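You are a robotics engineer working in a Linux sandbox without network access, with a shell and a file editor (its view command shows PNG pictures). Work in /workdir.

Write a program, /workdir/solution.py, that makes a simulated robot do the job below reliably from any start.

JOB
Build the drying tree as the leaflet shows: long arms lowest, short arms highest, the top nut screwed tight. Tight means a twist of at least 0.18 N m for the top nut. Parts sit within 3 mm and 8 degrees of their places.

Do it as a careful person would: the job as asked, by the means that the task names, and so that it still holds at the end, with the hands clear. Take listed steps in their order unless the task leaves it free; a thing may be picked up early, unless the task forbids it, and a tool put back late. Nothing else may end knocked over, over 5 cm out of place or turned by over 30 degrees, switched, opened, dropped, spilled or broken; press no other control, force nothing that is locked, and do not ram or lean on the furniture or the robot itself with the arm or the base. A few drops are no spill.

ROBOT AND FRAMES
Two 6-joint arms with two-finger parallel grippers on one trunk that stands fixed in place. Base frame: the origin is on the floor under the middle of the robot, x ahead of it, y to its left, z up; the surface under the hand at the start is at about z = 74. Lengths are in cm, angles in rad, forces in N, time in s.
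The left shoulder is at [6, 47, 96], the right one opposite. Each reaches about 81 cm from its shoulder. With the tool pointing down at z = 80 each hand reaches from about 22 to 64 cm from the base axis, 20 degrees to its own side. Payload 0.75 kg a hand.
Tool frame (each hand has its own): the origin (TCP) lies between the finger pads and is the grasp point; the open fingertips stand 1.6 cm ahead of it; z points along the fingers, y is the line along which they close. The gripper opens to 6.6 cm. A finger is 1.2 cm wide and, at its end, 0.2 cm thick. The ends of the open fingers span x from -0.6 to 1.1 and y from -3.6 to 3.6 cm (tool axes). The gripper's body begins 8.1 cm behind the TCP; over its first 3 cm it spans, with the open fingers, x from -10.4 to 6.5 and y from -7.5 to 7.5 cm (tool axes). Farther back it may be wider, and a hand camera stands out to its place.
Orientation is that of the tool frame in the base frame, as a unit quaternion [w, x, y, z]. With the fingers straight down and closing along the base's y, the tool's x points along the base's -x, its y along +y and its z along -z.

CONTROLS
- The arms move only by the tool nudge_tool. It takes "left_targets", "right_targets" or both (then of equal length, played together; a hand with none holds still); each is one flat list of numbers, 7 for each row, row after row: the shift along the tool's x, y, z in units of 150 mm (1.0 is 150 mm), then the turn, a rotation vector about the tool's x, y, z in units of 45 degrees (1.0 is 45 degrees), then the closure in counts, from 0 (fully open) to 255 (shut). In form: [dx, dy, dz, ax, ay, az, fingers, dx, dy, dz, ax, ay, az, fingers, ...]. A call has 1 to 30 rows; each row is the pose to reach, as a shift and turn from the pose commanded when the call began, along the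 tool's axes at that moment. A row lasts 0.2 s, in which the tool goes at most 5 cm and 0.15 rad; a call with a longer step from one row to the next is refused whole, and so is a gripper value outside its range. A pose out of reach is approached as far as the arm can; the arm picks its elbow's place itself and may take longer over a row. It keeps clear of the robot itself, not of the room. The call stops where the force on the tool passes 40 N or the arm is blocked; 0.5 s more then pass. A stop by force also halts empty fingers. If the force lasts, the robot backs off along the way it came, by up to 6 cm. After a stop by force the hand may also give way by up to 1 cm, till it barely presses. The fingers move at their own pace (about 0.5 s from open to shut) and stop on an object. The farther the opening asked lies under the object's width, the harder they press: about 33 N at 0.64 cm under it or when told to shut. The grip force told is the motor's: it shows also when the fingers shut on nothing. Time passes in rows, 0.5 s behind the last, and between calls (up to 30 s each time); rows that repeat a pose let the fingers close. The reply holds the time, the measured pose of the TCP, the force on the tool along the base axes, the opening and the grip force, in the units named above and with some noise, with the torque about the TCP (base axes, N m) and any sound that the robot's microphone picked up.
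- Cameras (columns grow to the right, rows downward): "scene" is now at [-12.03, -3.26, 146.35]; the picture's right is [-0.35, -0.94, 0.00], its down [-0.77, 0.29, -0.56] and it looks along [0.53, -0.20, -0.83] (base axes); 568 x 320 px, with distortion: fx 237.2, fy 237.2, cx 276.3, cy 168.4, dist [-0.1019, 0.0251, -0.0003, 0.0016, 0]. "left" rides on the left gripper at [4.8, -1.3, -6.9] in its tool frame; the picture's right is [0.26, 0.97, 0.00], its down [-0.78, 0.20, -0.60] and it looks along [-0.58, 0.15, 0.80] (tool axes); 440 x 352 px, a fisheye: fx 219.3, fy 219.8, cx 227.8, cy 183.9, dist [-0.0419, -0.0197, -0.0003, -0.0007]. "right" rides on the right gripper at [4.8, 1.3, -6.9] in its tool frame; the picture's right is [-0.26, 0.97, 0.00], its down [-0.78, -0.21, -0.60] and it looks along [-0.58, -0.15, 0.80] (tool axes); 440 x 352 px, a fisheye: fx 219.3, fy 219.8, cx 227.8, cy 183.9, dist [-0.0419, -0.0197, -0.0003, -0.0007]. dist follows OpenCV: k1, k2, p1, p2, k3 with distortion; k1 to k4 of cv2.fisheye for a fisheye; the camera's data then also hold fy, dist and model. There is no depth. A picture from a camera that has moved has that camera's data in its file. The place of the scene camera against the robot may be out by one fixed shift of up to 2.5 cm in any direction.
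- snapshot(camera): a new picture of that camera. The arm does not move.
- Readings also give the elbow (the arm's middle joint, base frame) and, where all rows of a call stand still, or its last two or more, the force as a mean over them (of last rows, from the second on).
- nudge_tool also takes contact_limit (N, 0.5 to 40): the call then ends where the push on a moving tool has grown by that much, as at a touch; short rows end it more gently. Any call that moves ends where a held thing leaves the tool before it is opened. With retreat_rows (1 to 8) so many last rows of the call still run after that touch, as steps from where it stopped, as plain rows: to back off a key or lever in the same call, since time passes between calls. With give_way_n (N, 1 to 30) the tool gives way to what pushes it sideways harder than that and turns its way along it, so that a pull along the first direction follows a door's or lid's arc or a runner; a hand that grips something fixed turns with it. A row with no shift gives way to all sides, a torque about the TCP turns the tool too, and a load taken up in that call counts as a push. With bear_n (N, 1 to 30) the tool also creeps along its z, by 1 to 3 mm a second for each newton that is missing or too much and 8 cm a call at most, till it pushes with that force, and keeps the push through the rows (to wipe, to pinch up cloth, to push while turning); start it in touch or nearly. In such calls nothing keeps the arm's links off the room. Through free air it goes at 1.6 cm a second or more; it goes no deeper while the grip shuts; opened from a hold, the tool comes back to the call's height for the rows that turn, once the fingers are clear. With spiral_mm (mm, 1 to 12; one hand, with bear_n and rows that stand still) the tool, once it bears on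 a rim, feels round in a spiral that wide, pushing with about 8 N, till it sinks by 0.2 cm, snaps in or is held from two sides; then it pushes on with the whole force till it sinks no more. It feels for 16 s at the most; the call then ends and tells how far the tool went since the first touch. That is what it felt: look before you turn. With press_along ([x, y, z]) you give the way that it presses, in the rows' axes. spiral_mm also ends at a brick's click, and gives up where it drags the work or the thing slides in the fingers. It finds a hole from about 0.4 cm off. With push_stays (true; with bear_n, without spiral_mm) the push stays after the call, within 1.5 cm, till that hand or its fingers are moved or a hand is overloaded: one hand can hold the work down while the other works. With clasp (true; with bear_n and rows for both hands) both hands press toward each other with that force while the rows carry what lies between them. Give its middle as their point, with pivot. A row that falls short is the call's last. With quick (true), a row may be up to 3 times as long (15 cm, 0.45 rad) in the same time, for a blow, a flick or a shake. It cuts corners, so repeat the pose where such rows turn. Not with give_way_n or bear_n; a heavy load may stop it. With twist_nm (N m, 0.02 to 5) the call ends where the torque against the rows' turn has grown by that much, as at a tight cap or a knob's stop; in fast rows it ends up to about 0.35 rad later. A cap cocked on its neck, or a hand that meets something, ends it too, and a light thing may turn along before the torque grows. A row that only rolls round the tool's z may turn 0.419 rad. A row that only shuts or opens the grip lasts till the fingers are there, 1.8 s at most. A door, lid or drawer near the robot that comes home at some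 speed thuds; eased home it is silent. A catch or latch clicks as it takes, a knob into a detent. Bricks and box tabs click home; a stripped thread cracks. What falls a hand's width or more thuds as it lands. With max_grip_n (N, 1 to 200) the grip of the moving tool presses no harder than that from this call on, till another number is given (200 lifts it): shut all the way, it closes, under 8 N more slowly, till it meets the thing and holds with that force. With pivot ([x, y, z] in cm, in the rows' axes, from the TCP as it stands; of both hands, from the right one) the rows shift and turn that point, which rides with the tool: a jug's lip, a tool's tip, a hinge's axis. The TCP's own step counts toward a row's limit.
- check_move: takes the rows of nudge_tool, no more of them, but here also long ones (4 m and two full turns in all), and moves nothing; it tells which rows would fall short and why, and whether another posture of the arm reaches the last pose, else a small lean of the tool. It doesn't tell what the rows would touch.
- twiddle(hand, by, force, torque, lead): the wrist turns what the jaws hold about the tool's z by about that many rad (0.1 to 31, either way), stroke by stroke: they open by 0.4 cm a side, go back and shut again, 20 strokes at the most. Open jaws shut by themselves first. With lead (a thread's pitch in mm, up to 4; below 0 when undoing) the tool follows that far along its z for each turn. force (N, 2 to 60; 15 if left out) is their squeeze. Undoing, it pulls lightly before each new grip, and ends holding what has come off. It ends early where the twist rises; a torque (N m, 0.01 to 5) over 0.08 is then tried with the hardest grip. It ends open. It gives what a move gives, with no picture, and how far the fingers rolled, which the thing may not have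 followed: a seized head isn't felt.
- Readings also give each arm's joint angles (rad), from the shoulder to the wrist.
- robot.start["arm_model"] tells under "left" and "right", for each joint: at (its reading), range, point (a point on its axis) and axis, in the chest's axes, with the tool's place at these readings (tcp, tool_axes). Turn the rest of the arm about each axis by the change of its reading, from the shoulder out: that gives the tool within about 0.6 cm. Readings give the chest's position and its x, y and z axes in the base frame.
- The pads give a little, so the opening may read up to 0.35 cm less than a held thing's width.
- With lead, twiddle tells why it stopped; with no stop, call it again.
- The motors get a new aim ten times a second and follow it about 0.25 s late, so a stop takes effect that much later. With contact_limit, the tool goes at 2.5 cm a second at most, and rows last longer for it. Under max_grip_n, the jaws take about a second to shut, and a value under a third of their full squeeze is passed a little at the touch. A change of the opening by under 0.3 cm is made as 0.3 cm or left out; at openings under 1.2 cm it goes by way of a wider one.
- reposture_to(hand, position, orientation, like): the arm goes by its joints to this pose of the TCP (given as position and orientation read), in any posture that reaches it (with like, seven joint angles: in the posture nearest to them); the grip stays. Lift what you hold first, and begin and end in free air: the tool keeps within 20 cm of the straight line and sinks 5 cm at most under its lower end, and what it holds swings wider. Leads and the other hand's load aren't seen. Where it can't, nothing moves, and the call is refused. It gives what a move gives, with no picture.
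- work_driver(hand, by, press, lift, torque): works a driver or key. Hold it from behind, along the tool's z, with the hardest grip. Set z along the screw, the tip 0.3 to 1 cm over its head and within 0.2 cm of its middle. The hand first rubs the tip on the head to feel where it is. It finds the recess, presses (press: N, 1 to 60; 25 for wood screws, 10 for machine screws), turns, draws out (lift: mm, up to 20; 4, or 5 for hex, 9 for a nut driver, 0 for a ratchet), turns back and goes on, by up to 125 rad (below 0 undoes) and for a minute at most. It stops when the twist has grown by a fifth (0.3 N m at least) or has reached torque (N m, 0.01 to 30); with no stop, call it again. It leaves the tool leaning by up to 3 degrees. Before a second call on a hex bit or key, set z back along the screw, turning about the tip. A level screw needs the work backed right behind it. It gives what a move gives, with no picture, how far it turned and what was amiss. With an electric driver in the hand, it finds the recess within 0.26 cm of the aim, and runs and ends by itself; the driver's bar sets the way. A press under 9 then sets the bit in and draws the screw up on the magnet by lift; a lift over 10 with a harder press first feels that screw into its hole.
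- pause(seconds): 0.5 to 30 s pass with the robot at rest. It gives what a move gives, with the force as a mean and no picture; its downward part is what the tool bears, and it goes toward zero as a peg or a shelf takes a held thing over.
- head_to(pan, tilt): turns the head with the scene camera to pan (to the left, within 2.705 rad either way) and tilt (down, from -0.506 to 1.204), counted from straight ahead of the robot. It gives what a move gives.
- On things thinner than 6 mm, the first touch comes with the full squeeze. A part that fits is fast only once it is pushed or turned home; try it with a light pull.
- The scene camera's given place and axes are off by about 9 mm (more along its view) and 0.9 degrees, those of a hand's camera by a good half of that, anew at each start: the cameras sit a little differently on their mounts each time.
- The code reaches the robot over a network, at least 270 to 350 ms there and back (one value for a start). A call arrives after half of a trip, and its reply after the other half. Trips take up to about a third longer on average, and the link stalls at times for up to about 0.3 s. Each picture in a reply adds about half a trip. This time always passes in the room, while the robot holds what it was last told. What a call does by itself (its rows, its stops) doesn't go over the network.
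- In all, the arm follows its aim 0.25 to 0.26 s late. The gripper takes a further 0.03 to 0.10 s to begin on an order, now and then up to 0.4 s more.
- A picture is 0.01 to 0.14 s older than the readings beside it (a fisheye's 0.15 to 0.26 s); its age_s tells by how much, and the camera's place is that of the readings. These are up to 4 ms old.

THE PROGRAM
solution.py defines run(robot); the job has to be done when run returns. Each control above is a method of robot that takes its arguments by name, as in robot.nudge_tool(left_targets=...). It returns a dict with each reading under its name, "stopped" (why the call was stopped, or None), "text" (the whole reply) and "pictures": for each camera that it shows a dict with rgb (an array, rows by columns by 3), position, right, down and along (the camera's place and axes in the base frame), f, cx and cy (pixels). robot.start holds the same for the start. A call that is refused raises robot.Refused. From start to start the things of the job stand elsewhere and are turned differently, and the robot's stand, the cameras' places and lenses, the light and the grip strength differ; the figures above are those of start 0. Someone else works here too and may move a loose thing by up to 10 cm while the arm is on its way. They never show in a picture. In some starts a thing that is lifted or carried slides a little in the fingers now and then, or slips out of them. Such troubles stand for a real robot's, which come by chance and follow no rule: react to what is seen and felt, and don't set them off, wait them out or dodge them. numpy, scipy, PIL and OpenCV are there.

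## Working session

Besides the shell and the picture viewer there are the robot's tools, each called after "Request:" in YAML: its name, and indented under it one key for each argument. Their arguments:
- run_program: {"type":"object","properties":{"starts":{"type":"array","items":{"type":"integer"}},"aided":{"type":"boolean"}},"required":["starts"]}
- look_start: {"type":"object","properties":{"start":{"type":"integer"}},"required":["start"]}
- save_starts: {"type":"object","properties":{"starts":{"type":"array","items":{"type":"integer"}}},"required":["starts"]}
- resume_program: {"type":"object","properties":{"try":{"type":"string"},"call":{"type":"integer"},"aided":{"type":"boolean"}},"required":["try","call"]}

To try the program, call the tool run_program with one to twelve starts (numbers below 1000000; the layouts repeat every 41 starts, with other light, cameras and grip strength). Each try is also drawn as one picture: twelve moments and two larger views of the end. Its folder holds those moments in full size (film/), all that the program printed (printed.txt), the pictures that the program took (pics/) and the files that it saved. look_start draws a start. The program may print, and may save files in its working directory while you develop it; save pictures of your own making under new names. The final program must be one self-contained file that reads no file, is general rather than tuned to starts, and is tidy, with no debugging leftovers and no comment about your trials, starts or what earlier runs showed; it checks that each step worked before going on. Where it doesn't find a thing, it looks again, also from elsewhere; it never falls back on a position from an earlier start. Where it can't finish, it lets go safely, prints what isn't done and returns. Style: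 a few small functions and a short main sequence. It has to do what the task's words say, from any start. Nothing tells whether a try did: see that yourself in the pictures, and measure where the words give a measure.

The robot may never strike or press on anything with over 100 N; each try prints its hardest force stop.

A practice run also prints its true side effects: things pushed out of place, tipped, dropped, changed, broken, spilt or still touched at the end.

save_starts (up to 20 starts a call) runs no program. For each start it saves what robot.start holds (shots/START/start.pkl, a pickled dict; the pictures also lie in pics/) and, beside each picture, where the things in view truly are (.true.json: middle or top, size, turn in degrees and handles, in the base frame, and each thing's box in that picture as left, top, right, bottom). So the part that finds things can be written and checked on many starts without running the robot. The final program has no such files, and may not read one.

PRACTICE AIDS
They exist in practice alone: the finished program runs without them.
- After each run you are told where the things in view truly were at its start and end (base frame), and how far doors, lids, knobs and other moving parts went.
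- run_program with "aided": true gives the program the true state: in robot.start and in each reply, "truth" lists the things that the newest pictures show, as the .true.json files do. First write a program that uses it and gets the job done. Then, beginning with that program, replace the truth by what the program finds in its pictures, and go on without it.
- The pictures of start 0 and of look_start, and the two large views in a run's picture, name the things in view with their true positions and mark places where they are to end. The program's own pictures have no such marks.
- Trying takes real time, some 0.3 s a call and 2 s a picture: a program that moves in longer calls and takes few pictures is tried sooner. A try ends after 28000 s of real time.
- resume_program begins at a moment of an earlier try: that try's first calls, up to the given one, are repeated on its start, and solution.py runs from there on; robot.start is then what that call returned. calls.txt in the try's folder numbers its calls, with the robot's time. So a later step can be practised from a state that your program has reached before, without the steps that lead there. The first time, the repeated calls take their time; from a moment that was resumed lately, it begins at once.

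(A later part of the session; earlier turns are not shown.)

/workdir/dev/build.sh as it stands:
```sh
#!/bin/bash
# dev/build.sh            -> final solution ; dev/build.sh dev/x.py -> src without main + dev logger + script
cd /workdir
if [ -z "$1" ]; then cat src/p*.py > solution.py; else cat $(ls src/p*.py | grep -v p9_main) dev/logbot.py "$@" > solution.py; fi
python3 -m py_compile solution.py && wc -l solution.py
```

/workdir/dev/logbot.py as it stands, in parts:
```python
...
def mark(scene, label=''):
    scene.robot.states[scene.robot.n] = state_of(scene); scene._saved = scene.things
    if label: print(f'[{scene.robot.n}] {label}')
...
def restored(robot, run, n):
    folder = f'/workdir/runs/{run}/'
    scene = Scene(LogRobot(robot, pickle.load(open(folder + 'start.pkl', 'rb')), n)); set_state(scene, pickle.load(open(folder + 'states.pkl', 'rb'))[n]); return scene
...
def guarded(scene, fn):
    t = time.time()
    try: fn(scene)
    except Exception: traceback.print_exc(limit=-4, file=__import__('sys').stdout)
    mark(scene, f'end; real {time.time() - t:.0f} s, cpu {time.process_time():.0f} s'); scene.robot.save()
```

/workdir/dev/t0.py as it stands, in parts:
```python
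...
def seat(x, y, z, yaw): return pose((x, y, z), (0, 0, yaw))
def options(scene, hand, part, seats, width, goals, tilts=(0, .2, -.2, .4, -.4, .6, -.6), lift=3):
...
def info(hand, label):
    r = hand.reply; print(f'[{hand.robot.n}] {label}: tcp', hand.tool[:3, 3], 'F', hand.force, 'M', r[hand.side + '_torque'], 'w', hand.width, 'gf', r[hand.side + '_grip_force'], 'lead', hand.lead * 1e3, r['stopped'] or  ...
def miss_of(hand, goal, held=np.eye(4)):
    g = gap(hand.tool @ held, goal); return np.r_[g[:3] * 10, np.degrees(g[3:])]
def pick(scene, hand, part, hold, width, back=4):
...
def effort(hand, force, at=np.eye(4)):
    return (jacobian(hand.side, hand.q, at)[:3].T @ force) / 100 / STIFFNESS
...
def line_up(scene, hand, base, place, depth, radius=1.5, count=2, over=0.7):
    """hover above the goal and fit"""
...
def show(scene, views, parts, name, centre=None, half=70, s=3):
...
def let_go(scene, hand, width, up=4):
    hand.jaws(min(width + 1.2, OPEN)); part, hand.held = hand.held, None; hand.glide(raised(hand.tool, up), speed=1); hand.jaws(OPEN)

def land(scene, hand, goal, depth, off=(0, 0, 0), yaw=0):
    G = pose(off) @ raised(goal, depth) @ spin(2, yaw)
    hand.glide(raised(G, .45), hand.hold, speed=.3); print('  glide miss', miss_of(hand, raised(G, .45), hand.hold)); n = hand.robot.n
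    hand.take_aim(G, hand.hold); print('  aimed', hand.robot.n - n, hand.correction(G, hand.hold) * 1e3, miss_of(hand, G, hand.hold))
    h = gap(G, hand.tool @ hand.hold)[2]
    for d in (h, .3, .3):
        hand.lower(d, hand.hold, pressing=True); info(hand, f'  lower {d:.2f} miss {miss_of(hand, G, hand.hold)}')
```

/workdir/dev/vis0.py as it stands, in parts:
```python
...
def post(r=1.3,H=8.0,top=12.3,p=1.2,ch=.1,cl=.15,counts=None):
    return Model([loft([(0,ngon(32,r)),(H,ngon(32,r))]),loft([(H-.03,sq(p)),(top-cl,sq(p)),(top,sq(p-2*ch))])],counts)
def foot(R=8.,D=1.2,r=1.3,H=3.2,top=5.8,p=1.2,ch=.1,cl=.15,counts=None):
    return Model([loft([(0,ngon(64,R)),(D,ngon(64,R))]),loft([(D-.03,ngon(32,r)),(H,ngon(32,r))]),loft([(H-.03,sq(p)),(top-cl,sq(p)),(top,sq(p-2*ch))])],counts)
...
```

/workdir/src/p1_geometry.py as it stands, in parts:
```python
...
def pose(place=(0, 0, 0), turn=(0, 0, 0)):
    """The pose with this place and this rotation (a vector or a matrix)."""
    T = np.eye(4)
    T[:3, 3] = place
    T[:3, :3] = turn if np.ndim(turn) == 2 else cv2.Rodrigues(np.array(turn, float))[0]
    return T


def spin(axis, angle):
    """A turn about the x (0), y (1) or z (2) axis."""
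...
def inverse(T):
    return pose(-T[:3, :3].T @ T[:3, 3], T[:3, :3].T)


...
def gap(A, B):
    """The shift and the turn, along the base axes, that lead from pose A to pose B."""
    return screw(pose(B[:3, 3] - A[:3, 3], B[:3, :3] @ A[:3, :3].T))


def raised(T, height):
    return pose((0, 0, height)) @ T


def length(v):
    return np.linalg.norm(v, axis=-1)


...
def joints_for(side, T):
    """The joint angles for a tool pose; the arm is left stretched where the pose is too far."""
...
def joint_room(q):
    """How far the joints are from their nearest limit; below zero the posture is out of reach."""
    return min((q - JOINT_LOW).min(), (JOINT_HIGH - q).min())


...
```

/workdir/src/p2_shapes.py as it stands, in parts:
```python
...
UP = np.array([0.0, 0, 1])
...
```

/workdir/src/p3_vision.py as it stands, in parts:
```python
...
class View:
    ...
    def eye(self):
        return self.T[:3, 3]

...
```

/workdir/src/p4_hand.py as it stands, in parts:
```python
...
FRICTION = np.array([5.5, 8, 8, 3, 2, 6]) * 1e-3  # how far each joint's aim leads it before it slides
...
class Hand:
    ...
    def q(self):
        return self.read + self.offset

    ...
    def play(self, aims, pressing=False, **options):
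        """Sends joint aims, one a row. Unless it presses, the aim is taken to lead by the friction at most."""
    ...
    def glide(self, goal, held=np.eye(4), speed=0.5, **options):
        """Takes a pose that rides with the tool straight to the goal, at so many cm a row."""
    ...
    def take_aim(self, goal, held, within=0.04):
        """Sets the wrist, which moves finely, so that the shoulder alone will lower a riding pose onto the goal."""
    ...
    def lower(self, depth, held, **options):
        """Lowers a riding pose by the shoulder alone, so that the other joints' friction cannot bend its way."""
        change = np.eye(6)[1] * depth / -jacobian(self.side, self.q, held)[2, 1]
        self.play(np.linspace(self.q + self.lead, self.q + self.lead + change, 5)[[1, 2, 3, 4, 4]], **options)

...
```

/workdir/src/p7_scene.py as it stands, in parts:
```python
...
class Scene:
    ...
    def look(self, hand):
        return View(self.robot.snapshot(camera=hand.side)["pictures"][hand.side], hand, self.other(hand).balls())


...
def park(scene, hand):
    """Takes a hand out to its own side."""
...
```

View /workdir/runs/014_start40/under.png

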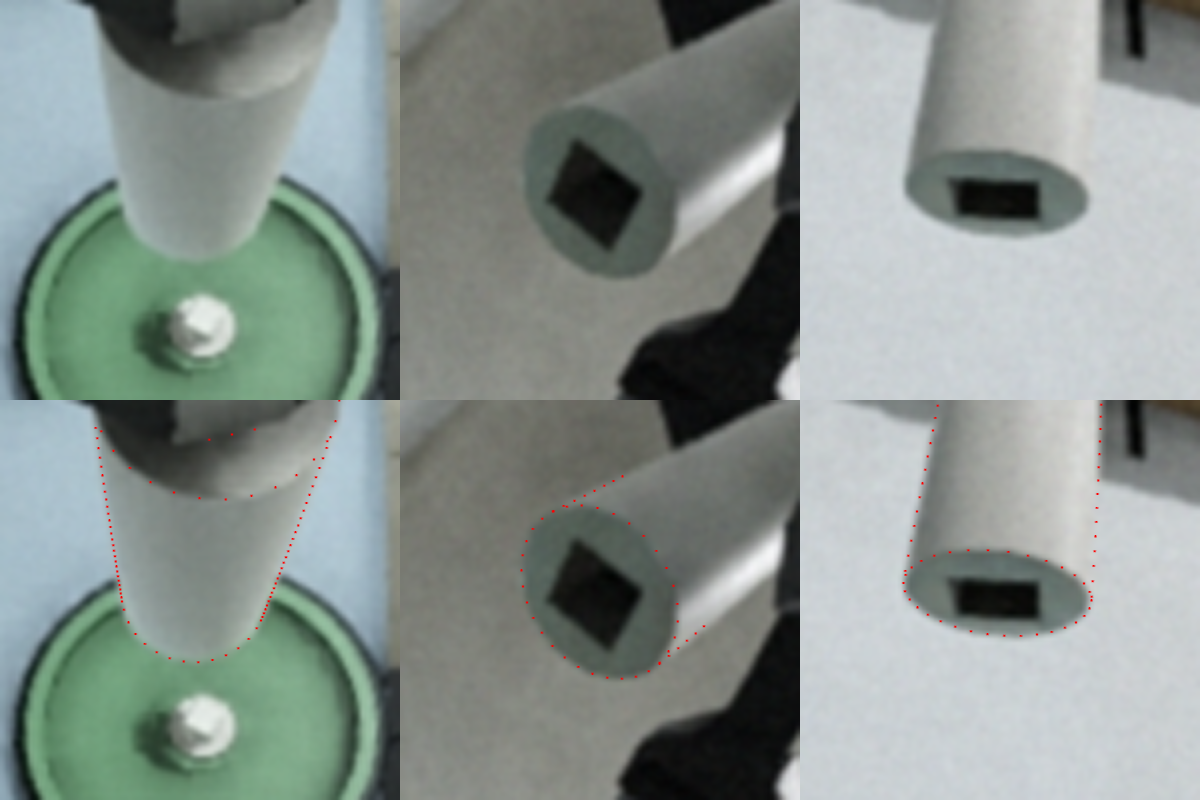

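View /workdir/runs/014_start40/film.png

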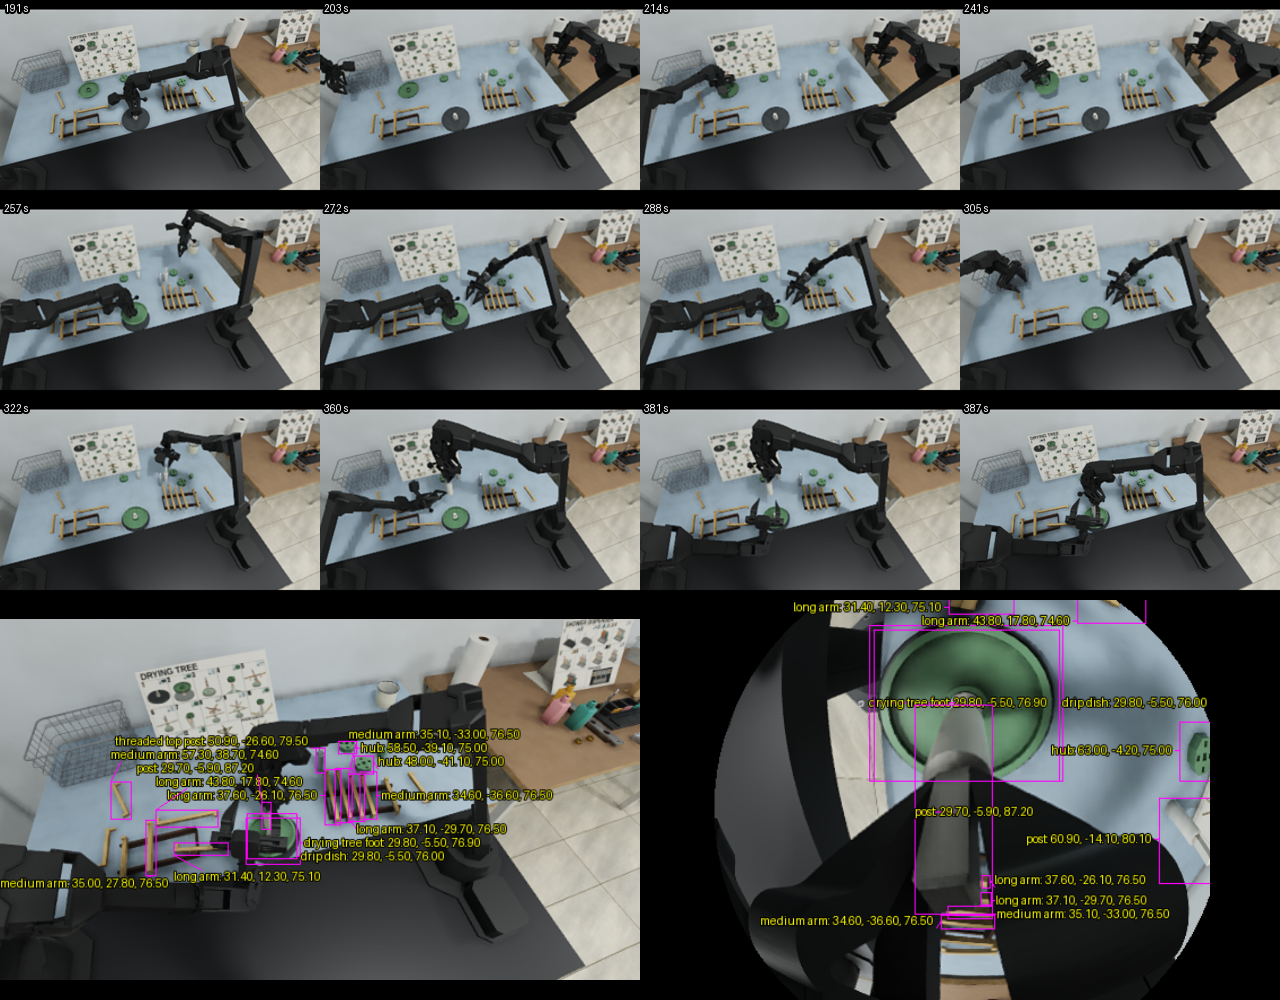

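```bash
cd /workdir && cat > dev/t1.py <<'E'
def test(scene):
    L, R = scene.hands; foot, dish = scene.parts[:2]; post = scene.parts[7]
    goals = [foot.T @ pose((0, 0, 3)) @ spin(2, np.pi / 4 + k * np.pi / 2) for k in range(4)]
    goal = max(goals, key=lambda g: joint_room(joints_for('right', g @ inverse(R.hold)))); place = inverse(foot.T) @ goal
    R.glide(raised(R.tool, 5), speed=1); info(R, 'lifted')
    views = line_up(scene, R, foot, place, 2.8); show(scene, views, [foot, post], 'post')
    goal = foot.T @ place
    land(scene, R, goal, 2.8)
    views = [scene.look(R), scene.look(L)]; show(scene, views, [foot, post], 'post2')
def run(robot): guarded(restored(robot, '014_start40', 172), test)
E
dev/build.sh dev/t0.py dev/t1.py
```

```text
1070 solution.py
```

Request:
resume_program:
  try: "014_start40"
  call: 172
  aided: true

```text
start 40: the program ran to its end; ended at 387 s after 25 calls; force stops 0; side effects: tree post1 is still touched; picture: runs/015_start40/film.png
truly, at the start (base frame, cm): drying tree foot middle [42.0, -8.5, 76.9], turned 88.0 degrees; drip dish middle [59.8, 20.3, 74.8], turned 175.0 degrees; post middle [60.9, -14.1, 80.1], turned -124.0 degrees; hub middle [63.0, -4.2, 75.0], turned 110.0 degrees; long arm middle [31.4, 12.3, 75.1], turned -101.0 degrees; long arm middle [37.6, -26.1, 76.5], turned -8.0 degrees; long arm middle [43.8, 17.8, 74.6], turned -92.0 degrees; long arm middle [37.1, -29.7, 76.5], turned -8.0 degrees; post middle [53.0, -31.1, 80.1], turned -89.0 degrees; hub middle [58.5, -39.1, 75.0], turned -13.0 degrees; medium arm middle [57.3, 38.7, 74.6], turned -157.0 degrees; medium arm middle [35.1, -33.0, 76.5], turned -8.0 degrees; medium arm middle [35.0, 27.8, 76.5], turned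 0.0 degrees; medium arm middle [34.6, -36.6, 76.5], turned -8.0 degrees; threaded top post middle [50.9, -26.6, 79.5], turned -67.0 degrees; hub middle [48.0, -41.1, 75.0], turned -174.0 degrees
truly, at the end (base frame, cm): drying tree foot middle [29.8, -5.5, 76.9], turned 156.0 degrees; drip dish middle [29.8, -5.5, 76.0], turned 83.0 degrees; post middle [60.9, -14.1, 80.1], turned -124.0 degrees; hub middle [63.0, -4.2, 75.0], turned 110.0 degrees; long arm middle [31.4, 12.3, 75.1], turned -101.0 degrees; long arm middle [37.6, -26.1, 76.5], turned -8.0 degrees; long arm middle [43.8, 17.8, 74.6], turned -92.0 degrees; long arm middle [37.1, -29.7, 76.5], turned -8.0 degrees; post middle [29.8, -5.5, 85.8], turned 64.0 degrees; hub middle [58.5, -39.1, 75.0], turned -13.0 degrees; medium arm middle [57.3, 38.7, 74.6], turned -157.0 degrees; medium arm middle [35.1, -33.0, 76.5], turned -8.0 degrees; medium arm middle [35.0, 27.8, 76.5], turned 0.0 degrees; medium arm middle [34.6, -36.6, 76.5], turned -8.0 degrees; threaded top post middle [50.9, -26.6, 79.5], turned -67.0 degrees; hub middle [48.0, -41.1, 75.0], turned -174.0 degrees
[173] lifted: tcp [ 52.9  -31.29  87.59] F [ 0.4  0.7 -3.4] M [0.04, -0.04, -0.01] w 1.09 gf 33.4 lead [ 0.69 -8.   -8.   -0.38  2.   -4.97]  []
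base moved [-0.04  0.09  0.03 -0.02 -0.   -0.  ] part moved [ 0.01  0.02  0.13  0.   -0.01  0.  ] [array([120., 242.]), array([179., 287.]), array([222., 362.]), array([ 83., 124.]), array([38., 38.]), array([72., 82.])]
[185] lined up
  glide miss [-0.64  0.89  1.09  0.02  0.02  0.01]
  aimed 6 [ 0.    7.8   0.    2.07  0.44 -3.61] [-1.2  -0.88 -3.73 -0.33  0.12  0.17]
[193]   lower 0.37 miss [-0.47 -1.28 -3.73 -0.46 -0.07  0.  ]: tcp [30.16 -5.9  89.47] F [-0.8 -0.9  1.8] M [-0.09, 0.01, -0.06] w 1.09 gf 33.1 lead [ 0.85  7.99 -0.48 -1.3   1.88 -0.92]  []
[194]   lower 0.30 miss [-1.07 -2.54 -2.23 -0.55 -0.01 -0.  ]: tcp [30.21 -5.79 89.32] F [-0.5 -0.7  1.7] M [-0.06, 0.03, -0.03] w 1.09 gf 32.9 lead [ 0.49  9.83  1.61 -1.22  6.21 -1.15]  []
[195]   lower 0.30 miss [-0.83  0.08  1.21  0.14 -0.22 -0.26]: tcp [30.22 -5.94 88.98] F [-1.1 -2.3  3.4] M [-0.16, -0.03, 0.04] w 1.09 gf 32.4 lead [1.03 7.96 3.4  2.13 0.17 2.62]  []
[197] end; real 40 s, cpu 3 s
```

```bash
cd /workdir && cat > dev/t1.py <<'E'
def test(scene):
    L, R = scene.hands
    R.glide(raised(R.tool, 4), speed=1); R.play([R.q + R.lead] * 8, pressing=True)
    J = lambda: np.array(R.reply['right_joint angles'])[[0, 1, 3, 4, 5, 6]]
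    np.set_printoptions(formatter={'float': lambda x: f'{x:6.1f}'})
    for j, step in ((1, .005), (4, .003), (3, .003), (2, .005)):
        q0, j0, a = R.q.copy(), J(), 0
        for s in [1] * 9 + [-1] * 12 + [1] * 7:
            a += s * step; aim = R.q + R.lead + np.eye(6)[j] * s * step
            R.play([aim] * 3, pressing=True); print(j, f'{a*1e3:4.0f}', (R.q - q0) * 1e3, (J() - j0) * 1e3, R.force)
def run(robot): guarded(restored(robot, '015_start40', 185), test)
E
dev/build.sh dev/t0.py dev/t1.py
```

```text
1071 solution.py
```

Request:
resume_program:
  try: "015_start40"
  call: 185
  aided: true

```text
start 40: the program ran to its end; ended at 532 s after 114 calls; force stops 0; side effects: tree post1 is still touched; picture: runs/016_start40/film.png
truly, at the start (base frame, cm): drying tree foot middle [42.0, -8.5, 76.9], turned 88.0 degrees; drip dish middle [59.8, 20.3, 74.8], turned 175.0 degrees; post middle [60.9, -14.1, 80.1], turned -124.0 degrees; hub middle [63.0, -4.2, 75.0], turned 110.0 degrees; long arm middle [31.4, 12.3, 75.1], turned -101.0 degrees; long arm middle [37.6, -26.1, 76.5], turned -8.0 degrees; long arm middle [43.8, 17.8, 74.6], turned -92.0 degrees; long arm middle [37.1, -29.7, 76.5], turned -8.0 degrees; post middle [53.0, -31.1, 80.1], turned -89.0 degrees; hub middle [58.5, -39.1, 75.0], turned -13.0 degrees; medium arm middle [57.3, 38.7, 74.6], turned -157.0 degrees; medium arm middle [35.1, -33.0, 76.5], turned -8.0 degrees; medium arm middle [35.0, 27.8, 76.5], turned 0.0 degrees; medium arm middle [34.6, -36.6, 76.5], turned -8.0 degrees; threaded top post middle [50.9, -26.6, 79.5], turned -67.0 degrees; hub middle [48.0, -41.1, 75.0], turned -174.0 degrees
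truly, at the end (base frame, cm): drying tree foot middle [29.8, -5.5, 76.9], turned 156.0 degrees; drip dish middle [29.8, -5.5, 76.0], turned 83.0 degrees; post middle [60.9, -14.1, 80.1], turned -124.0 degrees; hub middle [63.0, -4.2, 75.0], turned 110.0 degrees; long arm middle [31.4, 12.3, 75.1], turned -101.0 degrees; long arm middle [37.6, -26.1, 76.5], turned -8.0 degrees; long arm middle [43.8, 17.8, 74.6], turned -92.0 degrees; long arm middle [37.1, -29.7, 76.5], turned -8.0 degrees; post middle [29.4, -6.1, 90.6], turned 64.0 degrees; hub middle [58.5, -39.1, 75.0], turned -13.0 degrees; medium arm middle [57.3, 38.7, 74.6], turned -157.0 degrees; medium arm middle [35.1, -33.0, 76.5], turned -8.0 degrees; medium arm middle [35.0, 27.8, 76.5], turned 0.0 degrees; medium arm middle [34.6, -36.6, 76.5], turned -8.0 degrees; threaded top post middle [50.9, -26.6, 79.5], turned -67.0 degrees; hub middle [48.0, -41.1, 75.0], turned -174.0 degrees
 -0.8    0.0   30.2    4.6    3.6   -2.6] [   0.0    0.0   29.0    2.0    6.0    0.0] [   0.4    0.8    0.2]
2   45 [   0.3    1.8   37.7    3.2    2.3    1.4] [   0.0    0.0   40.0    5.0    0.0    0.0] [   1.6    2.8    0.7]
2   40 [  -0.3    0.3   40.1    5.6    7.5   -2.5] [   0.0    0.0   40.0    5.0    7.0    0.0] [  -1.8   -2.3   -1.0]
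2   35 [   0.3   -0.6   41.6    5.3    0.7   -2.0] [   0.0    0.0   40.0    5.0    4.0    0.0] [  -2.4   -2.7   -1.0]
2   30 [  -0.0    1.2   32.9    5.0    5.7   -0.3] [   0.0    0.0   33.0    5.0    7.0    0.0] [  -3.3   -5.1   -1.6]
2   25 [  -0.1    0.9   29.6    4.7    5.4   -1.9] [   0.0    0.0   29.0    5.0    6.0    0.0] [  -2.0   -2.9   -1.2]
2   20 [  -0.2   -0.7   27.2    4.3    3.3    0.9] [   0.0    0.0   26.0    5.0    6.0    0.0] [  -3.7   -5.2   -1.6]
2   15 [   0.9   -0.2   19.8    3.9    4.1    2.3] [   0.0    0.0   19.0    5.0    7.0    0.0] [  -3.4   -5.2   -1.9]
2   10 [   0.3    0.1   14.6    5.6    4.9    1.4] [   0.0    0.0   14.0    5.0    7.0    0.0] [  -3.6   -5.4   -1.5]
2    5 [   0.4    0.0   12.3    3.2    3.5    2.2] [   0.0    0.0   12.0    5.0    6.0    0.0] [  -3.1   -4.2   -1.5]
2   -0 [  -0.4    1.1    3.1    4.9    7.5    0.2] [   0.0    0.0    5.0    5.0    6.0    0.0] [  -3.4   -5.0   -2.0]
2   -5 [  -0.8    0.1    0.6    6.7    6.8    0.6] [   0.0    0.0    0.0    5.0    7.0    0.0] [  -3.5   -4.7   -2.1]
2  -10 [  -0.4   -0.7   -5.1    6.1    5.4    1.2] [   0.0    0.0   -7.0    5.0    9.0    0.0] [  -3.7   -5.5   -1.6]
2  -15 [  -0.2    0.4  -14.4    5.7    9.6   -1.0] [   0.0    0.0  -14.0    5.0    9.0    0.0] [  -3.2   -5.3   -2.2]
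2  -10 [  -0.2   -0.1  -12.8    5.4    2.6   -1.1] [   0.0    0.0  -14.0    5.0    6.0    0.0] [   0.1    0.3    0.0]
2   -5 [   0.6    1.6  -15.5    5.4    5.5    2.6] [   0.0    0.0  -14.0    7.0    6.0    0.0] [   1.1    2.6    0.5]
2   -0 [  -0.8   -0.3    0.5    8.1   -2.7   -0.0] [   0.0    0.0   -2.0    7.0    0.0    0.0] [   1.7    3.6    1.2]
2    5 [  -0.3    0.1   -0.6    8.4    2.0   -1.1] [   0.0    0.0   -2.0    9.0    4.0    0.0] [   0.0    1.1   -0.1]
2   10 [   0.0    0.6    3.5    4.9    7.6    0.5] [   0.0    0.0    3.0    3.0    7.0    0.0] [   0.2    0.2    0.0]
2   15 [   0.0    0.6    3.5    4.9    7.6    0.5] [   0.0    0.0    3.0    3.0    7.0    0.0] [   1.1    1.5    0.3]
2   20 [  -0.6    0.5   14.0    7.3   -0.9   -0.0] [   0.0    0.0   14.0    7.0   -1.0    0.0] [   1.9    3.1    1.4]
[299] end; real 110 s, cpu 1 s
```

```bash
cd /workdir && cut -c1-96 runs/016_start40/printed.txt | head -70
```

```text
1    5 [  -0.3   -0.0   -1.5    1.8   -2.5   -0.7] [   0.0    0.0    0.0    1.0   -3.0    0.0] [
1   10 [  -0.4   -1.5    1.1    1.8   -3.8   -0.9] [   0.0    0.0    0.0    1.0   -1.0    0.0] [
1   15 [  -0.2   -0.6   -0.5    1.7   -4.9   -0.7] [   0.0    0.0    0.0    1.0   -5.0    0.0] [
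1   20 [  -0.2   -1.3    0.9    1.7   -5.7   -0.7] [   0.0    0.0    0.0    1.0   -5.0    0.0] [
1   25 [  -0.2   -0.0   -1.2   -0.4   -4.7   -0.1] [   0.0    0.0    0.0    0.0   -5.0    0.0] [
1   30 [  -0.5    1.9    0.3    3.8   -8.4   -1.6] [   0.0    2.0    0.0    1.0   -8.0    0.0] [
1   35 [  -0.8    9.2   -0.5    4.8   -1.0   -2.2] [   0.0   11.0    0.0    3.0   -1.0    0.0] [
1   40 [  -0.4   12.7   -2.3    2.6   -4.5   -1.4] [   0.0   12.0    0.0    1.0   -6.0    0.0] [
1   45 [  -0.3   16.1    2.4    2.9   -8.6   -1.6] [   0.0   16.0    5.0    1.0  -10.0    0.0] [
1   40 [  -0.6   14.9    4.4    3.1   -7.4   -1.9] [   0.0   16.0    5.0    1.0   -6.0    0.0] [
1   35 [  -0.7   14.8    4.4    3.3   -3.4   -2.0] [   0.0   16.0    5.0    1.0   -3.0    0.0] [
1   30 [  -0.7   15.4    3.2    3.2   -4.7   -2.0] [   0.0   16.0    5.0    1.0   -5.0    0.0] [
1   25 [  -0.8   14.9    4.0    3.5   -1.0   -2.0] [   0.0   16.0    5.0    1.0   -1.0    0.0] [
1   20 [  -0.1   13.8    5.4   -0.9   -5.0   -0.4] [   0.0   16.0    5.0   -2.0   -3.0    0.0] [
1   15 [  -0.6   12.1    4.5    2.9   -6.6   -1.8] [   0.0   12.0    5.0    1.0   -6.0    0.0] [
1   10 [  -0.6    7.7    1.7    2.4   -5.5   -1.5] [   0.0    7.0    3.0    0.0   -6.0    0.0] [
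1    5 [   0.1    5.9    4.2    0.4   -6.1   -0.4] [   0.0    7.0    3.0    0.0   -5.0    0.0] [
1   -0 [  -0.0   -2.2    2.3   -0.3   -6.1   -1.7] [   0.0   -2.0    3.0    0.0   -6.0    0.0] [
1   -5 [   0.0   -9.7    3.1    2.9  -11.6   -0.8] [   0.0   -9.0    3.0    3.0  -12.0    0.0] [
1  -10 [  -0.1   -8.2    1.1    3.5   -1.2   -0.8] [   0.0   -9.0    3.0    3.0   -3.0    0.0] [
1  -15 [  -0.7  -17.5    4.1    4.8   -6.8   -3.3] [   0.0  -16.0    3.0    1.0   -6.0    0.0] [
1  -10 [   0.1  -18.2    2.6    2.3  -10.5   -2.0] [   0.0  -17.0    3.0    1.0  -10.0    0.0] [
1   -5 [  -1.2  -18.1    1.5    4.9   -1.7   -3.7] [   0.0  -17.0    3.0    1.0   -3.0    0.0] [
1   -0 [  -0.4  -19.1    4.2    2.6   -7.3   -2.5] [   0.0  -17.0    3.0    1.0   -6.0    0.0] [
1    5 [  -0.6  -18.3    2.9    2.5   -8.8   -2.6] [   0.0  -17.0    3.0    1.0  -10.0    0.0] [
1   10 [  -0.9  -17.0    0.9    2.6   -6.0   -3.0] [   0.0  -17.0    3.0    0.0   -8.0    0.0] [
1   15 [  -1.2  -11.1    3.1    3.5   -2.1   -3.5] [   0.0  -10.0    3.0    0.0   -3.0    0.0] [
1   20 [  -0.1   -9.7    3.2    1.1   -7.6   -2.0] [   0.0   -9.0    3.0    0.0   -8.0    0.0] [
4    3 [  -0.0    1.2   -2.0   -0.0    0.7   -0.0] [   0.0    0.0    0.0    0.0   -2.0    0.0] [
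4    6 [  -0.4    4.6   -1.1    1.0   10.5   -0.5] [   0.0    4.0    0.0    1.0   10.0    0.0] [
4    9 [  -1.1    3.9    0.1    2.9    8.0   -2.9] [   0.0    4.0    0.0    1.0    8.0    0.0] [
4   12 [   0.0    4.6    1.0    0.8    6.4    1.5] [   0.0    4.0    4.0    1.0    5.0    0.0] [
4   15 [   0.0    4.6    1.0    0.8    6.4    1.5] [   0.0    4.0    4.0    1.0    5.0    0.0] [
4   18 [  -0.9    2.6    4.5    3.4   12.8    0.1] [   0.0    4.0    4.0    1.0   15.0    0.0] [
4   21 [  -0.0    3.7    2.6    1.6   17.7    1.5] [   0.0    4.0    4.0    1.0   19.0    0.0] [
4   24 [  -0.0    3.7    2.6    1.6   17.7    1.5] [   0.0    4.0    4.0    1.0   19.0    0.0] [
4   27 [   0.2    2.7    3.7   -0.5   17.7   -0.6] [   0.0    4.0    4.0    0.0   19.0    0.0] [
4   24 [   0.2    2.8    3.9   -0.5   17.4   -0.6] [   0.0    4.0    4.0    0.0   19.0    0.0] [
4   21 [   0.0    3.9    2.2   -0.3   20.0   -0.8] [   0.0    4.0    4.0    0.0   21.0    0.0] [
4   18 [   0.0    3.9    2.2   -0.3   20.0   -0.8] [   0.0    4.0    4.0    0.0   21.0    0.0] [
4   15 [  -0.7    3.2    3.4    1.6   17.5   -2.1] [   0.0    4.0    4.0    0.0   19.0    0.0] [
4   12 [  -0.7    3.2    3.4    1.6   17.5   -2.1] [   0.0    4.0    4.0    0.0   19.0    0.0] [
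4    9 [  -1.0    3.3    3.0    1.0    7.7   -1.3] [   0.0    4.0    4.0    0.0    8.0    0.0] [
4    6 [  -1.0    3.3    3.0    1.0    7.7   -1.3] [   0.0    4.0    4.0    0.0    8.0    0.0] [
4    3 [  -0.1    2.9    3.6   -1.1    7.6    0.2] [   0.0    4.0    4.0    0.0    8.0    0.0] [
4    0 [   0.0    3.9    1.9    0.1   -5.8   -0.3] [   0.0    4.0    4.0    0.0   -5.0    0.0] [
4   -3 [   0.0    3.9    1.9    0.1   -5.8   -0.3] [   0.0    4.0    4.0    0.0   -5.0    0.0] [
4   -6 [   0.0    3.9    1.9    0.1   -5.8   -0.3] [   0.0    4.0    4.0    0.0   -5.0    0.0] [
4   -9 [   0.0    3.9    1.9    0.1   -5.8   -0.3] [   0.0    4.0    4.0    0.0   -5.0    0.0] [
4   -6 [  -0.0    4.2    1.9   -0.2  -10.1   -0.3] [   0.0    4.0    4.0    0.0   -9.0    0.0] [
4   -3 [  -0.6    3.8    1.9    4.2   -5.9   -0.3] [   0.0    4.0    4.0    3.0   -7.0    0.0] [
4    0 [  -0.5    4.3    1.0    2.3   -3.4   -1.2] [   0.0    4.0    4.0    1.0   -5.0    0.0] [
4    3 [  -0.7    4.5    0.7    2.3   -3.3   -1.4] [   0.0    4.0    4.0    1.0   -5.0    0.0] [
4    6 [  -0.5    3.4    3.2    2.9    5.2    0.4] [   0.0    4.0    4.0    1.0    7.0    0.0] [
4    9 [  -0.4    3.6    3.0    2.8    3.3    0.5] [   0.0    4.0    4.0    1.0    5.0    0.0] [
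4   12 [  -0.3    3.6    2.9    0.7    3.5   -0.5] [   0.0    4.0    4.0    0.0    5.0    0.0] [
3    3 [   0.3   -0.3    0.5    2.1    1.6    1.4] [   0.0    0.0    0.0    3.0    2.0    0.0] [
3    6 [   0.3   -0.3    0.5    2.1    1.6    1.4] [   0.0    0.0    0.0    3.0    2.0    0.0] [
3    9 [   1.2   -0.5    0.8    0.2    3.7    2.8] [   0.0    0.0    0.0    3.0    3.0    0.0] [
3   12 [  -0.4   -0.1    0.3    8.7    7.3   -0.7] [   0.0    0.0    0.0    8.0    7.0    0.0] [
3   15 [  -0.0    0.6   -1.0   13.0    9.6   -0.2] [   0.0    0.0    0.0   12.0    9.0    0.0] [
3   18 [  -0.0    0.6   -1.0   13.0    9.6   -0.2] [   0.0    0.0    0.0   14.0    9.0    0.0] [
3   21 [   0.9    1.0   -2.3   15.0   10.2    2.0] [   0.0    0.0    0.0   17.0    7.0    0.0] [
3   24 [  -0.2    0.5   -1.5   21.2    9.7   -0.7] [   0.0    0.0    0.0   21.0    7.0    0.0] [
3   27 [  -0.2    0.5   -1.5   21.2    9.7   -0.7] [   0.0    0.0    0.0   21.0    7.0    0.0] [
3   24 [  -0.2    0.7   -0.9   21.2    8.8   -0.7] [   0.0    0.0    0.0   21.0    7.0    0.0] [
3   21 [  -0.2    0.7   -0.9   21.2    8.8   -0.7] [   0.0    0.0    0.0   21.0    7.0    0.0] [
3   18 [   0.6    0.2   -0.2   18.9    4.7    0.5] [   0.0    0.0    0.0   21.0    5.0    0.0] [
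3   15 [   0.6    0.2   -0.2   18.9    4.7    0.5] [   0.0    0.0    0.0   21.0    5.0    0.0] [
3   12 [   0.3    0.4    0.2   17.3   12.4    0.8] [   0.0    0.0    0.0   19.0   12.0    0.0] [
```

```bash
cd /workdir
cat > dev/t1.py <<'E'
def test(scene):
    L, R = scene.hands; foot, dish = scene.parts[:2]; post = scene.parts[7]
    goals = [foot.T @ pose((0, 0, 3)) @ spin(2, np.pi / 4 + k * np.pi / 2) for k in range(4)]
    goal = min(goals, key=lambda g: length(gap(g, post.T)[3:]))
    for z in (2.2, 1.6, 1.0, .5, .1, -.3, -.7, -1.1, -1.6, -2.2, -2.8):
        q = joints_for('right', raised(goal, max(z, 0)) @ inverse(R.hold)); a = R.q + R.lead
        b = q + np.array([0, .008, 0, 0, 0, 0]) + effort(R, UP * 7 * min(z, 0), R.hold)
        R.play(np.linspace(a, b, 5)[[1, 2, 3, 4, 4]], pressing=True); info(R, f'z {z} miss {miss_of(R, goal, R.hold)}')
    print(R.reply['text'][-300:], list(R.reply))
    views = [scene.look(R), scene.look(L)]; show(scene, views, [foot, post], 'post2')
    R.play([R.q] * 3)
    let_go(scene, R, 1.2, 6); post.T = goal; scene.tree.append(post); mark(scene, 'post placed')
def run(robot): guarded(restored(robot, '015_start40', 197), test)
E
dev/build.sh dev/t0.py dev/t1.py
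```

```text
1073 solution.py
```

Request:
resume_program:
  try: "015_start40"
  call: 197
  aided: true

```text
start 40: the program ran to its end; ended at 416 s after 17 calls; force stops 0; side effects: none; picture: runs/017_start40/film.png
truly, at the start (base frame, cm): drying tree foot middle [42.0, -8.5, 76.9], turned 88.0 degrees; drip dish middle [59.8, 20.3, 74.8], turned 175.0 degrees; post middle [60.9, -14.1, 80.1], turned -124.0 degrees; hub middle [63.0, -4.2, 75.0], turned 110.0 degrees; long arm middle [31.4, 12.3, 75.1], turned -101.0 degrees; long arm middle [37.6, -26.1, 76.5], turned -8.0 degrees; long arm middle [43.8, 17.8, 74.6], turned -92.0 degrees; long arm middle [37.1, -29.7, 76.5], turned -8.0 degrees; post middle [53.0, -31.1, 80.1], turned -89.0 degrees; hub middle [58.5, -39.1, 75.0], turned -13.0 degrees; medium arm middle [57.3, 38.7, 74.6], turned -157.0 degrees; medium arm middle [35.1, -33.0, 76.5], turned -8.0 degrees; medium arm middle [35.0, 27.8, 76.5], turned 0.0 degrees; medium arm middle [34.6, -36.6, 76.5], turned -8.0 degrees; threaded top post middle [50.9, -26.6, 79.5], turned -67.0 degrees; hub middle [48.0, -41.1, 75.0], turned -174.0 degrees
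truly, at the end (base frame, cm): drying tree foot middle [29.8, -5.5, 76.9], turned 156.0 degrees; drip dish middle [29.8, -5.5, 76.0], turned 83.0 degrees; post middle [60.9, -14.1, 80.1], turned -124.0 degrees; hub middle [63.0, -4.2, 75.0], turned 110.0 degrees; long arm middle [31.4, 12.3, 75.1], turned -101.0 degrees; long arm middle [37.6, -26.1, 76.5], turned -8.0 degrees; long arm middle [43.8, 17.8, 74.6], turned -92.0 degrees; long arm middle [37.1, -29.7, 76.5], turned -8.0 degrees; post middle [29.8, -5.5, 83.1], turned 66.0 degrees; hub middle [58.5, -39.1, 75.0], turned -13.0 degrees; medium arm middle [57.3, 38.7, 74.6], turned -157.0 degrees; medium arm middle [35.1, -33.0, 76.5], turned -8.0 degrees; medium arm middle [35.0, 27.8, 76.5], turned 0.0 degrees; medium arm middle [34.6, -36.6, 76.5], turned -8.0 degrees; threaded top post middle [50.9, -26.6, 79.5], turned -67.0 degrees; hub middle [48.0, -41.1, 75.0], turned -174.0 degrees
  0.64  -0.27]: tcp [30.33 -5.64 88.9 ] F [-1.4 -2.6 18.3] M [-0.55, 0.41, 0.23] w 1.09 gf 33.1 lead [  0.88  29.84  19.91  -0.1  -19.94   5.35]  []
[201] z 0.5 miss [ -3.62  -6.34 -24.29  -1.37   0.83  -0.54]: tcp [30.33 -5.54 88.72] F [-1.3 -4.9 20.6] M [-0.62, 0.48, 0.27] w 1.09 gf 32.9 lead [ -0.26  35.71  21.36   0.23 -21.3    8.66]  []
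[202] z 0.1 miss [ -3.69  -7.86 -23.31  -1.56   0.96  -0.86]: tcp [30.32 -5.42 88.62] F [-2.9 -6.5 24.4] M [-0.65, 0.5, 0.38] w 1.12 gf 33.1 lead [ -1.84  39.37  25.85   0.5  -25.54  12.55]  []
[203] z -0.3 miss [ -4.06  -8.6  -21.75  -1.93   1.22  -1.03]: tcp [30.32 -5.41 88.46] F [-0.6 -2.8 28.4] M [-0.65, 0.5, 0.51] w 1.12 gf 33.0 lead [ -2.19  47.28  19.31  -0.63 -11.7   15.32]  []
[204] z -0.7 miss [ -3.69  -8.74 -20.93  -1.91   1.06  -1.04]: tcp [30.31 -5.39 88.38] F [-4.8 -8.2 25.7] M [-0.09, 0.14, 0.37] w 1.12 gf 32.9 lead [ -1.68  49.86  24.47  -4.87 -11.27  16.77]  []
[205] z -1.1 miss [ -2.59  -7.85 -20.21  -1.72   0.93  -1.04]: tcp [30.22 -5.45 88.31] F [-6.6 -9.7 27.4] M [-0.02, 0.14, 0.27] w 1.09 gf 32.8 lead [ -2.53  54.72  26.17  -7.47 -12.01  16.01]  []
[206] z -1.6 miss [ -1.79  -7.71 -19.4   -1.5    1.05  -1.29]: tcp [30.12 -5.43 88.23] F [-5.3 -7.7 29.9] M [0.12, 0.21, 0.24] w 1.09 gf 32.9 lead [ -6.15  59.7   30.32  -5.83 -11.44  15.14]  []
[207] z -2.2 miss [ -1.38  -7.32 -18.6   -1.5    1.05  -1.3 ]: tcp [30.08 -5.47 88.15] F [-1.5 -2.4 36. ] M [-0.12, 0.26, 0.38] w 1.09 gf 33.5 lead [-6.44 68.07 31.61 -7.43 -6.82 14.98]  []
[208] z -2.8 miss [ -1.16  -6.78 -17.39  -1.34   1.08  -1.14]: tcp [30.05 -5.5  88.03] F [-3.7 -4.9 33.3] M [0.2, 0.17, 0.24] w 1.09 gf 33.1 lead [-7.46 74.18 35.4  -8.02 -4.27 10.39]  []
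 1.134, 2.243]
right_elbow: [15.91, -30.1, 119.53]
right joints allow a turn about the tool's z of: [0.698, -5.236]
chest position: [-0.03, -0.01, 95.98]
chest axes: [[1.0, 0.0, 0.0004], [0.0, 1.0, 0.0001], [-0.0004, -0.0001, 1.0]]
head pan, tilt: [-0.286, 0.955]
stops so far: 1, the hardest at 46 N ['stopped', 'text', 'clock', 'left_position', 'left_orientation', 'left_force', 'left_torque', 'left_grip_width', 'left_grip_force', 'left_joint angles', 'left_elbow', 'right_position', 'right_orientation', 'right_force', 'right_torque', 'right_grip_width', 'right_grip_force', 'right_joint angles', 'right_elbow', "right joints allow a turn about the tool's z of", 'chest position', 'chest axes', 'head pan, tilt', 'stops so far', 'truth', 'pictures']
[214] post placed
[214] end; real 27 s, cpu 1 s
```

```bash
cd /workdir && cut -c1-230 runs/017_start40/printed.txt | head -14
```

```text
[198] z 2.2 miss [ -1.23  -0.73 -26.5   -0.05  -0.09  -0.26]: tcp [30.24 -5.89 88.95] F [ 0.1 -0.6  8.7] M [-0.27, 0.27, 0.05] w 1.09 gf 33.0 lead [  2.51   9.31  13.81  -1.71 -15.33   7.41]  []
[199] z 1.6 miss [ -2.64  -3.01 -26.63  -0.52   0.24  -0.26]: tcp [30.33 -5.74 88.96] F [ 0.4 -1.1 15.1] M [-0.58, 0.39, 0.19] w 1.09 gf 32.8 lead [  2.18  17.9   20.99  -0.95 -21.1    6.75]  []
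[200] z 1.0 miss [ -3.35  -4.96 -26.07  -1.08   0.64  -0.27]: tcp [30.33 -5.64 88.9 ] F [-1.4 -2.6 18.3] M [-0.55, 0.41, 0.23] w 1.09 gf 33.1 lead [  0.88  29.84  19.91  -0.1  -19.94   5.35]  []
[201] z 0.5 miss [ -3.62  -6.34 -24.29  -1.37   0.83  -0.54]: tcp [30.33 -5.54 88.72] F [-1.3 -4.9 20.6] M [-0.62, 0.48, 0.27] w 1.09 gf 32.9 lead [ -0.26  35.71  21.36   0.23 -21.3    8.66]  []
[202] z 0.1 miss [ -3.69  -7.86 -23.31  -1.56   0.96  -0.86]: tcp [30.32 -5.42 88.62] F [-2.9 -6.5 24.4] M [-0.65, 0.5, 0.38] w 1.12 gf 33.1 lead [ -1.84  39.37  25.85   0.5  -25.54  12.55]  []
[203] z -0.3 miss [ -4.06  -8.6  -21.75  -1.93   1.22  -1.03]: tcp [30.32 -5.41 88.46] F [-0.6 -2.8 28.4] M [-0.65, 0.5, 0.51] w 1.12 gf 33.0 lead [ -2.19  47.28  19.31  -0.63 -11.7   15.32]  []
[204] z -0.7 miss [ -3.69  -8.74 -20.93  -1.91   1.06  -1.04]: tcp [30.31 -5.39 88.38] F [-4.8 -8.2 25.7] M [-0.09, 0.14, 0.37] w 1.12 gf 32.9 lead [ -1.68  49.86  24.47  -4.87 -11.27  16.77]  []
[205] z -1.1 miss [ -2.59  -7.85 -20.21  -1.72   0.93  -1.04]: tcp [30.22 -5.45 88.31] F [-6.6 -9.7 27.4] M [-0.02, 0.14, 0.27] w 1.09 gf 32.8 lead [ -2.53  54.72  26.17  -7.47 -12.01  16.01]  []
[206] z -1.6 miss [ -1.79  -7.71 -19.4   -1.5    1.05  -1.29]: tcp [30.12 -5.43 88.23] F [-5.3 -7.7 29.9] M [0.12, 0.21, 0.24] w 1.09 gf 32.9 lead [ -6.15  59.7   30.32  -5.83 -11.44  15.14]  []
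[207] z -2.2 miss [ -1.38  -7.32 -18.6   -1.5    1.05  -1.3 ]: tcp [30.08 -5.47 88.15] F [-1.5 -2.4 36. ] M [-0.12, 0.26, 0.38] w 1.09 gf 33.5 lead [-6.44 68.07 31.61 -7.43 -6.82 14.98]  []
[208] z -2.8 miss [ -1.16  -6.78 -17.39  -1.34   1.08  -1.14]: tcp [30.05 -5.5  88.03] F [-3.7 -4.9 33.3] M [0.2, 0.17, 0.24] w 1.09 gf 33.1 lead [-7.46 74.18 35.4  -8.02 -4.27 10.39]  []
 1.134, 2.243]
right_elbow: [15.91, -30.1, 119.53]
right joints allow a turn about the tool's z of: [0.698, -5.236]
```

```bash
cd /workdir
cat >> dev/t0.py <<'E'
def feel_in(scene, hand, goal, depth, off=(0, 0, 0), yaw=0, wig=.045, force=3, quiet=False):
    goal = pose(off) @ goal @ spin(2, yaw); G = raised(goal, depth)
    hand.glide(raised(G, .45), hand.hold, speed=.3); hand.take_aim(G, hand.hold, .08)
    hand.lower(gap(G, hand.tool @ hand.hold)[2] + .1, hand.hold, pressing=True)
    if not quiet: info(hand, f'  landed {miss_of(hand, G, hand.hold)}')
    stalls, extra, out = 0, 0, []
    for k in range(25):
        h = gap(goal, hand.tool @ hand.hold)[2]
        if h < .05 or stalls >= 3: break
        here = hand.tool @ hand.hold; to = pose((*here[:2, 3], goal[2, 3] + max(h - .5, -.1)), goal[:3, :3]); rows = []
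        for i, a in enumerate((1, 1, -1, -1, .5, -.5, 0, 0) if stalls or k == 0 else (0, 0, 0, 0)):
            rows.append(joints_for(hand.side, to @ spin(2, a * wig) @ inverse(hand.hold)))
        lead = FRICTION * np.tanh((rows[-1] - hand.q) / .003) + effort(hand, -UP * force * stalls, hand.hold)
        hand.play([r + lead for r in rows], pressing=True); h2 = gap(goal, hand.tool @ hand.hold)[2]
        stalls = stalls + 1 if h - h2 < .1 else 0; out.append(h2)
        if not quiet: info(hand, f'  h {h2:.2f} miss {miss_of(hand, goal, hand.hold)}')
    print('heights', np.array(out)); hand.play([hand.q] * 3, pressing=True)
    return out[-1]
E
cat > dev/t1.py <<'E'
def test(scene):
    L, R = scene.hands; foot, dish, post = scene.tree; hub = scene.parts[2]
    park(scene, L)
    _, hold, goal, _ = options(scene, R, hub, [seat(0, 0, 1.15, k * np.pi / 4) for k in range(8)], 5.9, [post.T @ pose((0, 0, 7.5)) @ spin(2, k * np.pi / 2) for k in range(4)], lift=7)[0]
    place = inverse(post.T) @ goal
    pick(scene, R, hub, hold, 5.9)
    R.glide(raised(R.tool, 5), speed=1); info(R, 'lifted')
    views = line_up(scene, R, post, place, 4.8, radius=2.5); show(scene, views, [post, hub], 'hub', half=90, s=2)
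    goal = post.T @ place
    feel_in(scene, R, goal, 4.8)
    views = [scene.look(R), scene.look(L)]; show(scene, views, [post, hub], 'hub2', half=90, s=2)
    let_go(scene, R, 5.9, 5); hub.T = goal; scene.tree.append(hub); park(scene, L); mark(scene, 'hub placed')
def run(robot): guarded(restored(robot, '017_start40', 214), test)
E
dev/build.sh dev/t0.py dev/t1.py
```

```text
1091 solution.py
```

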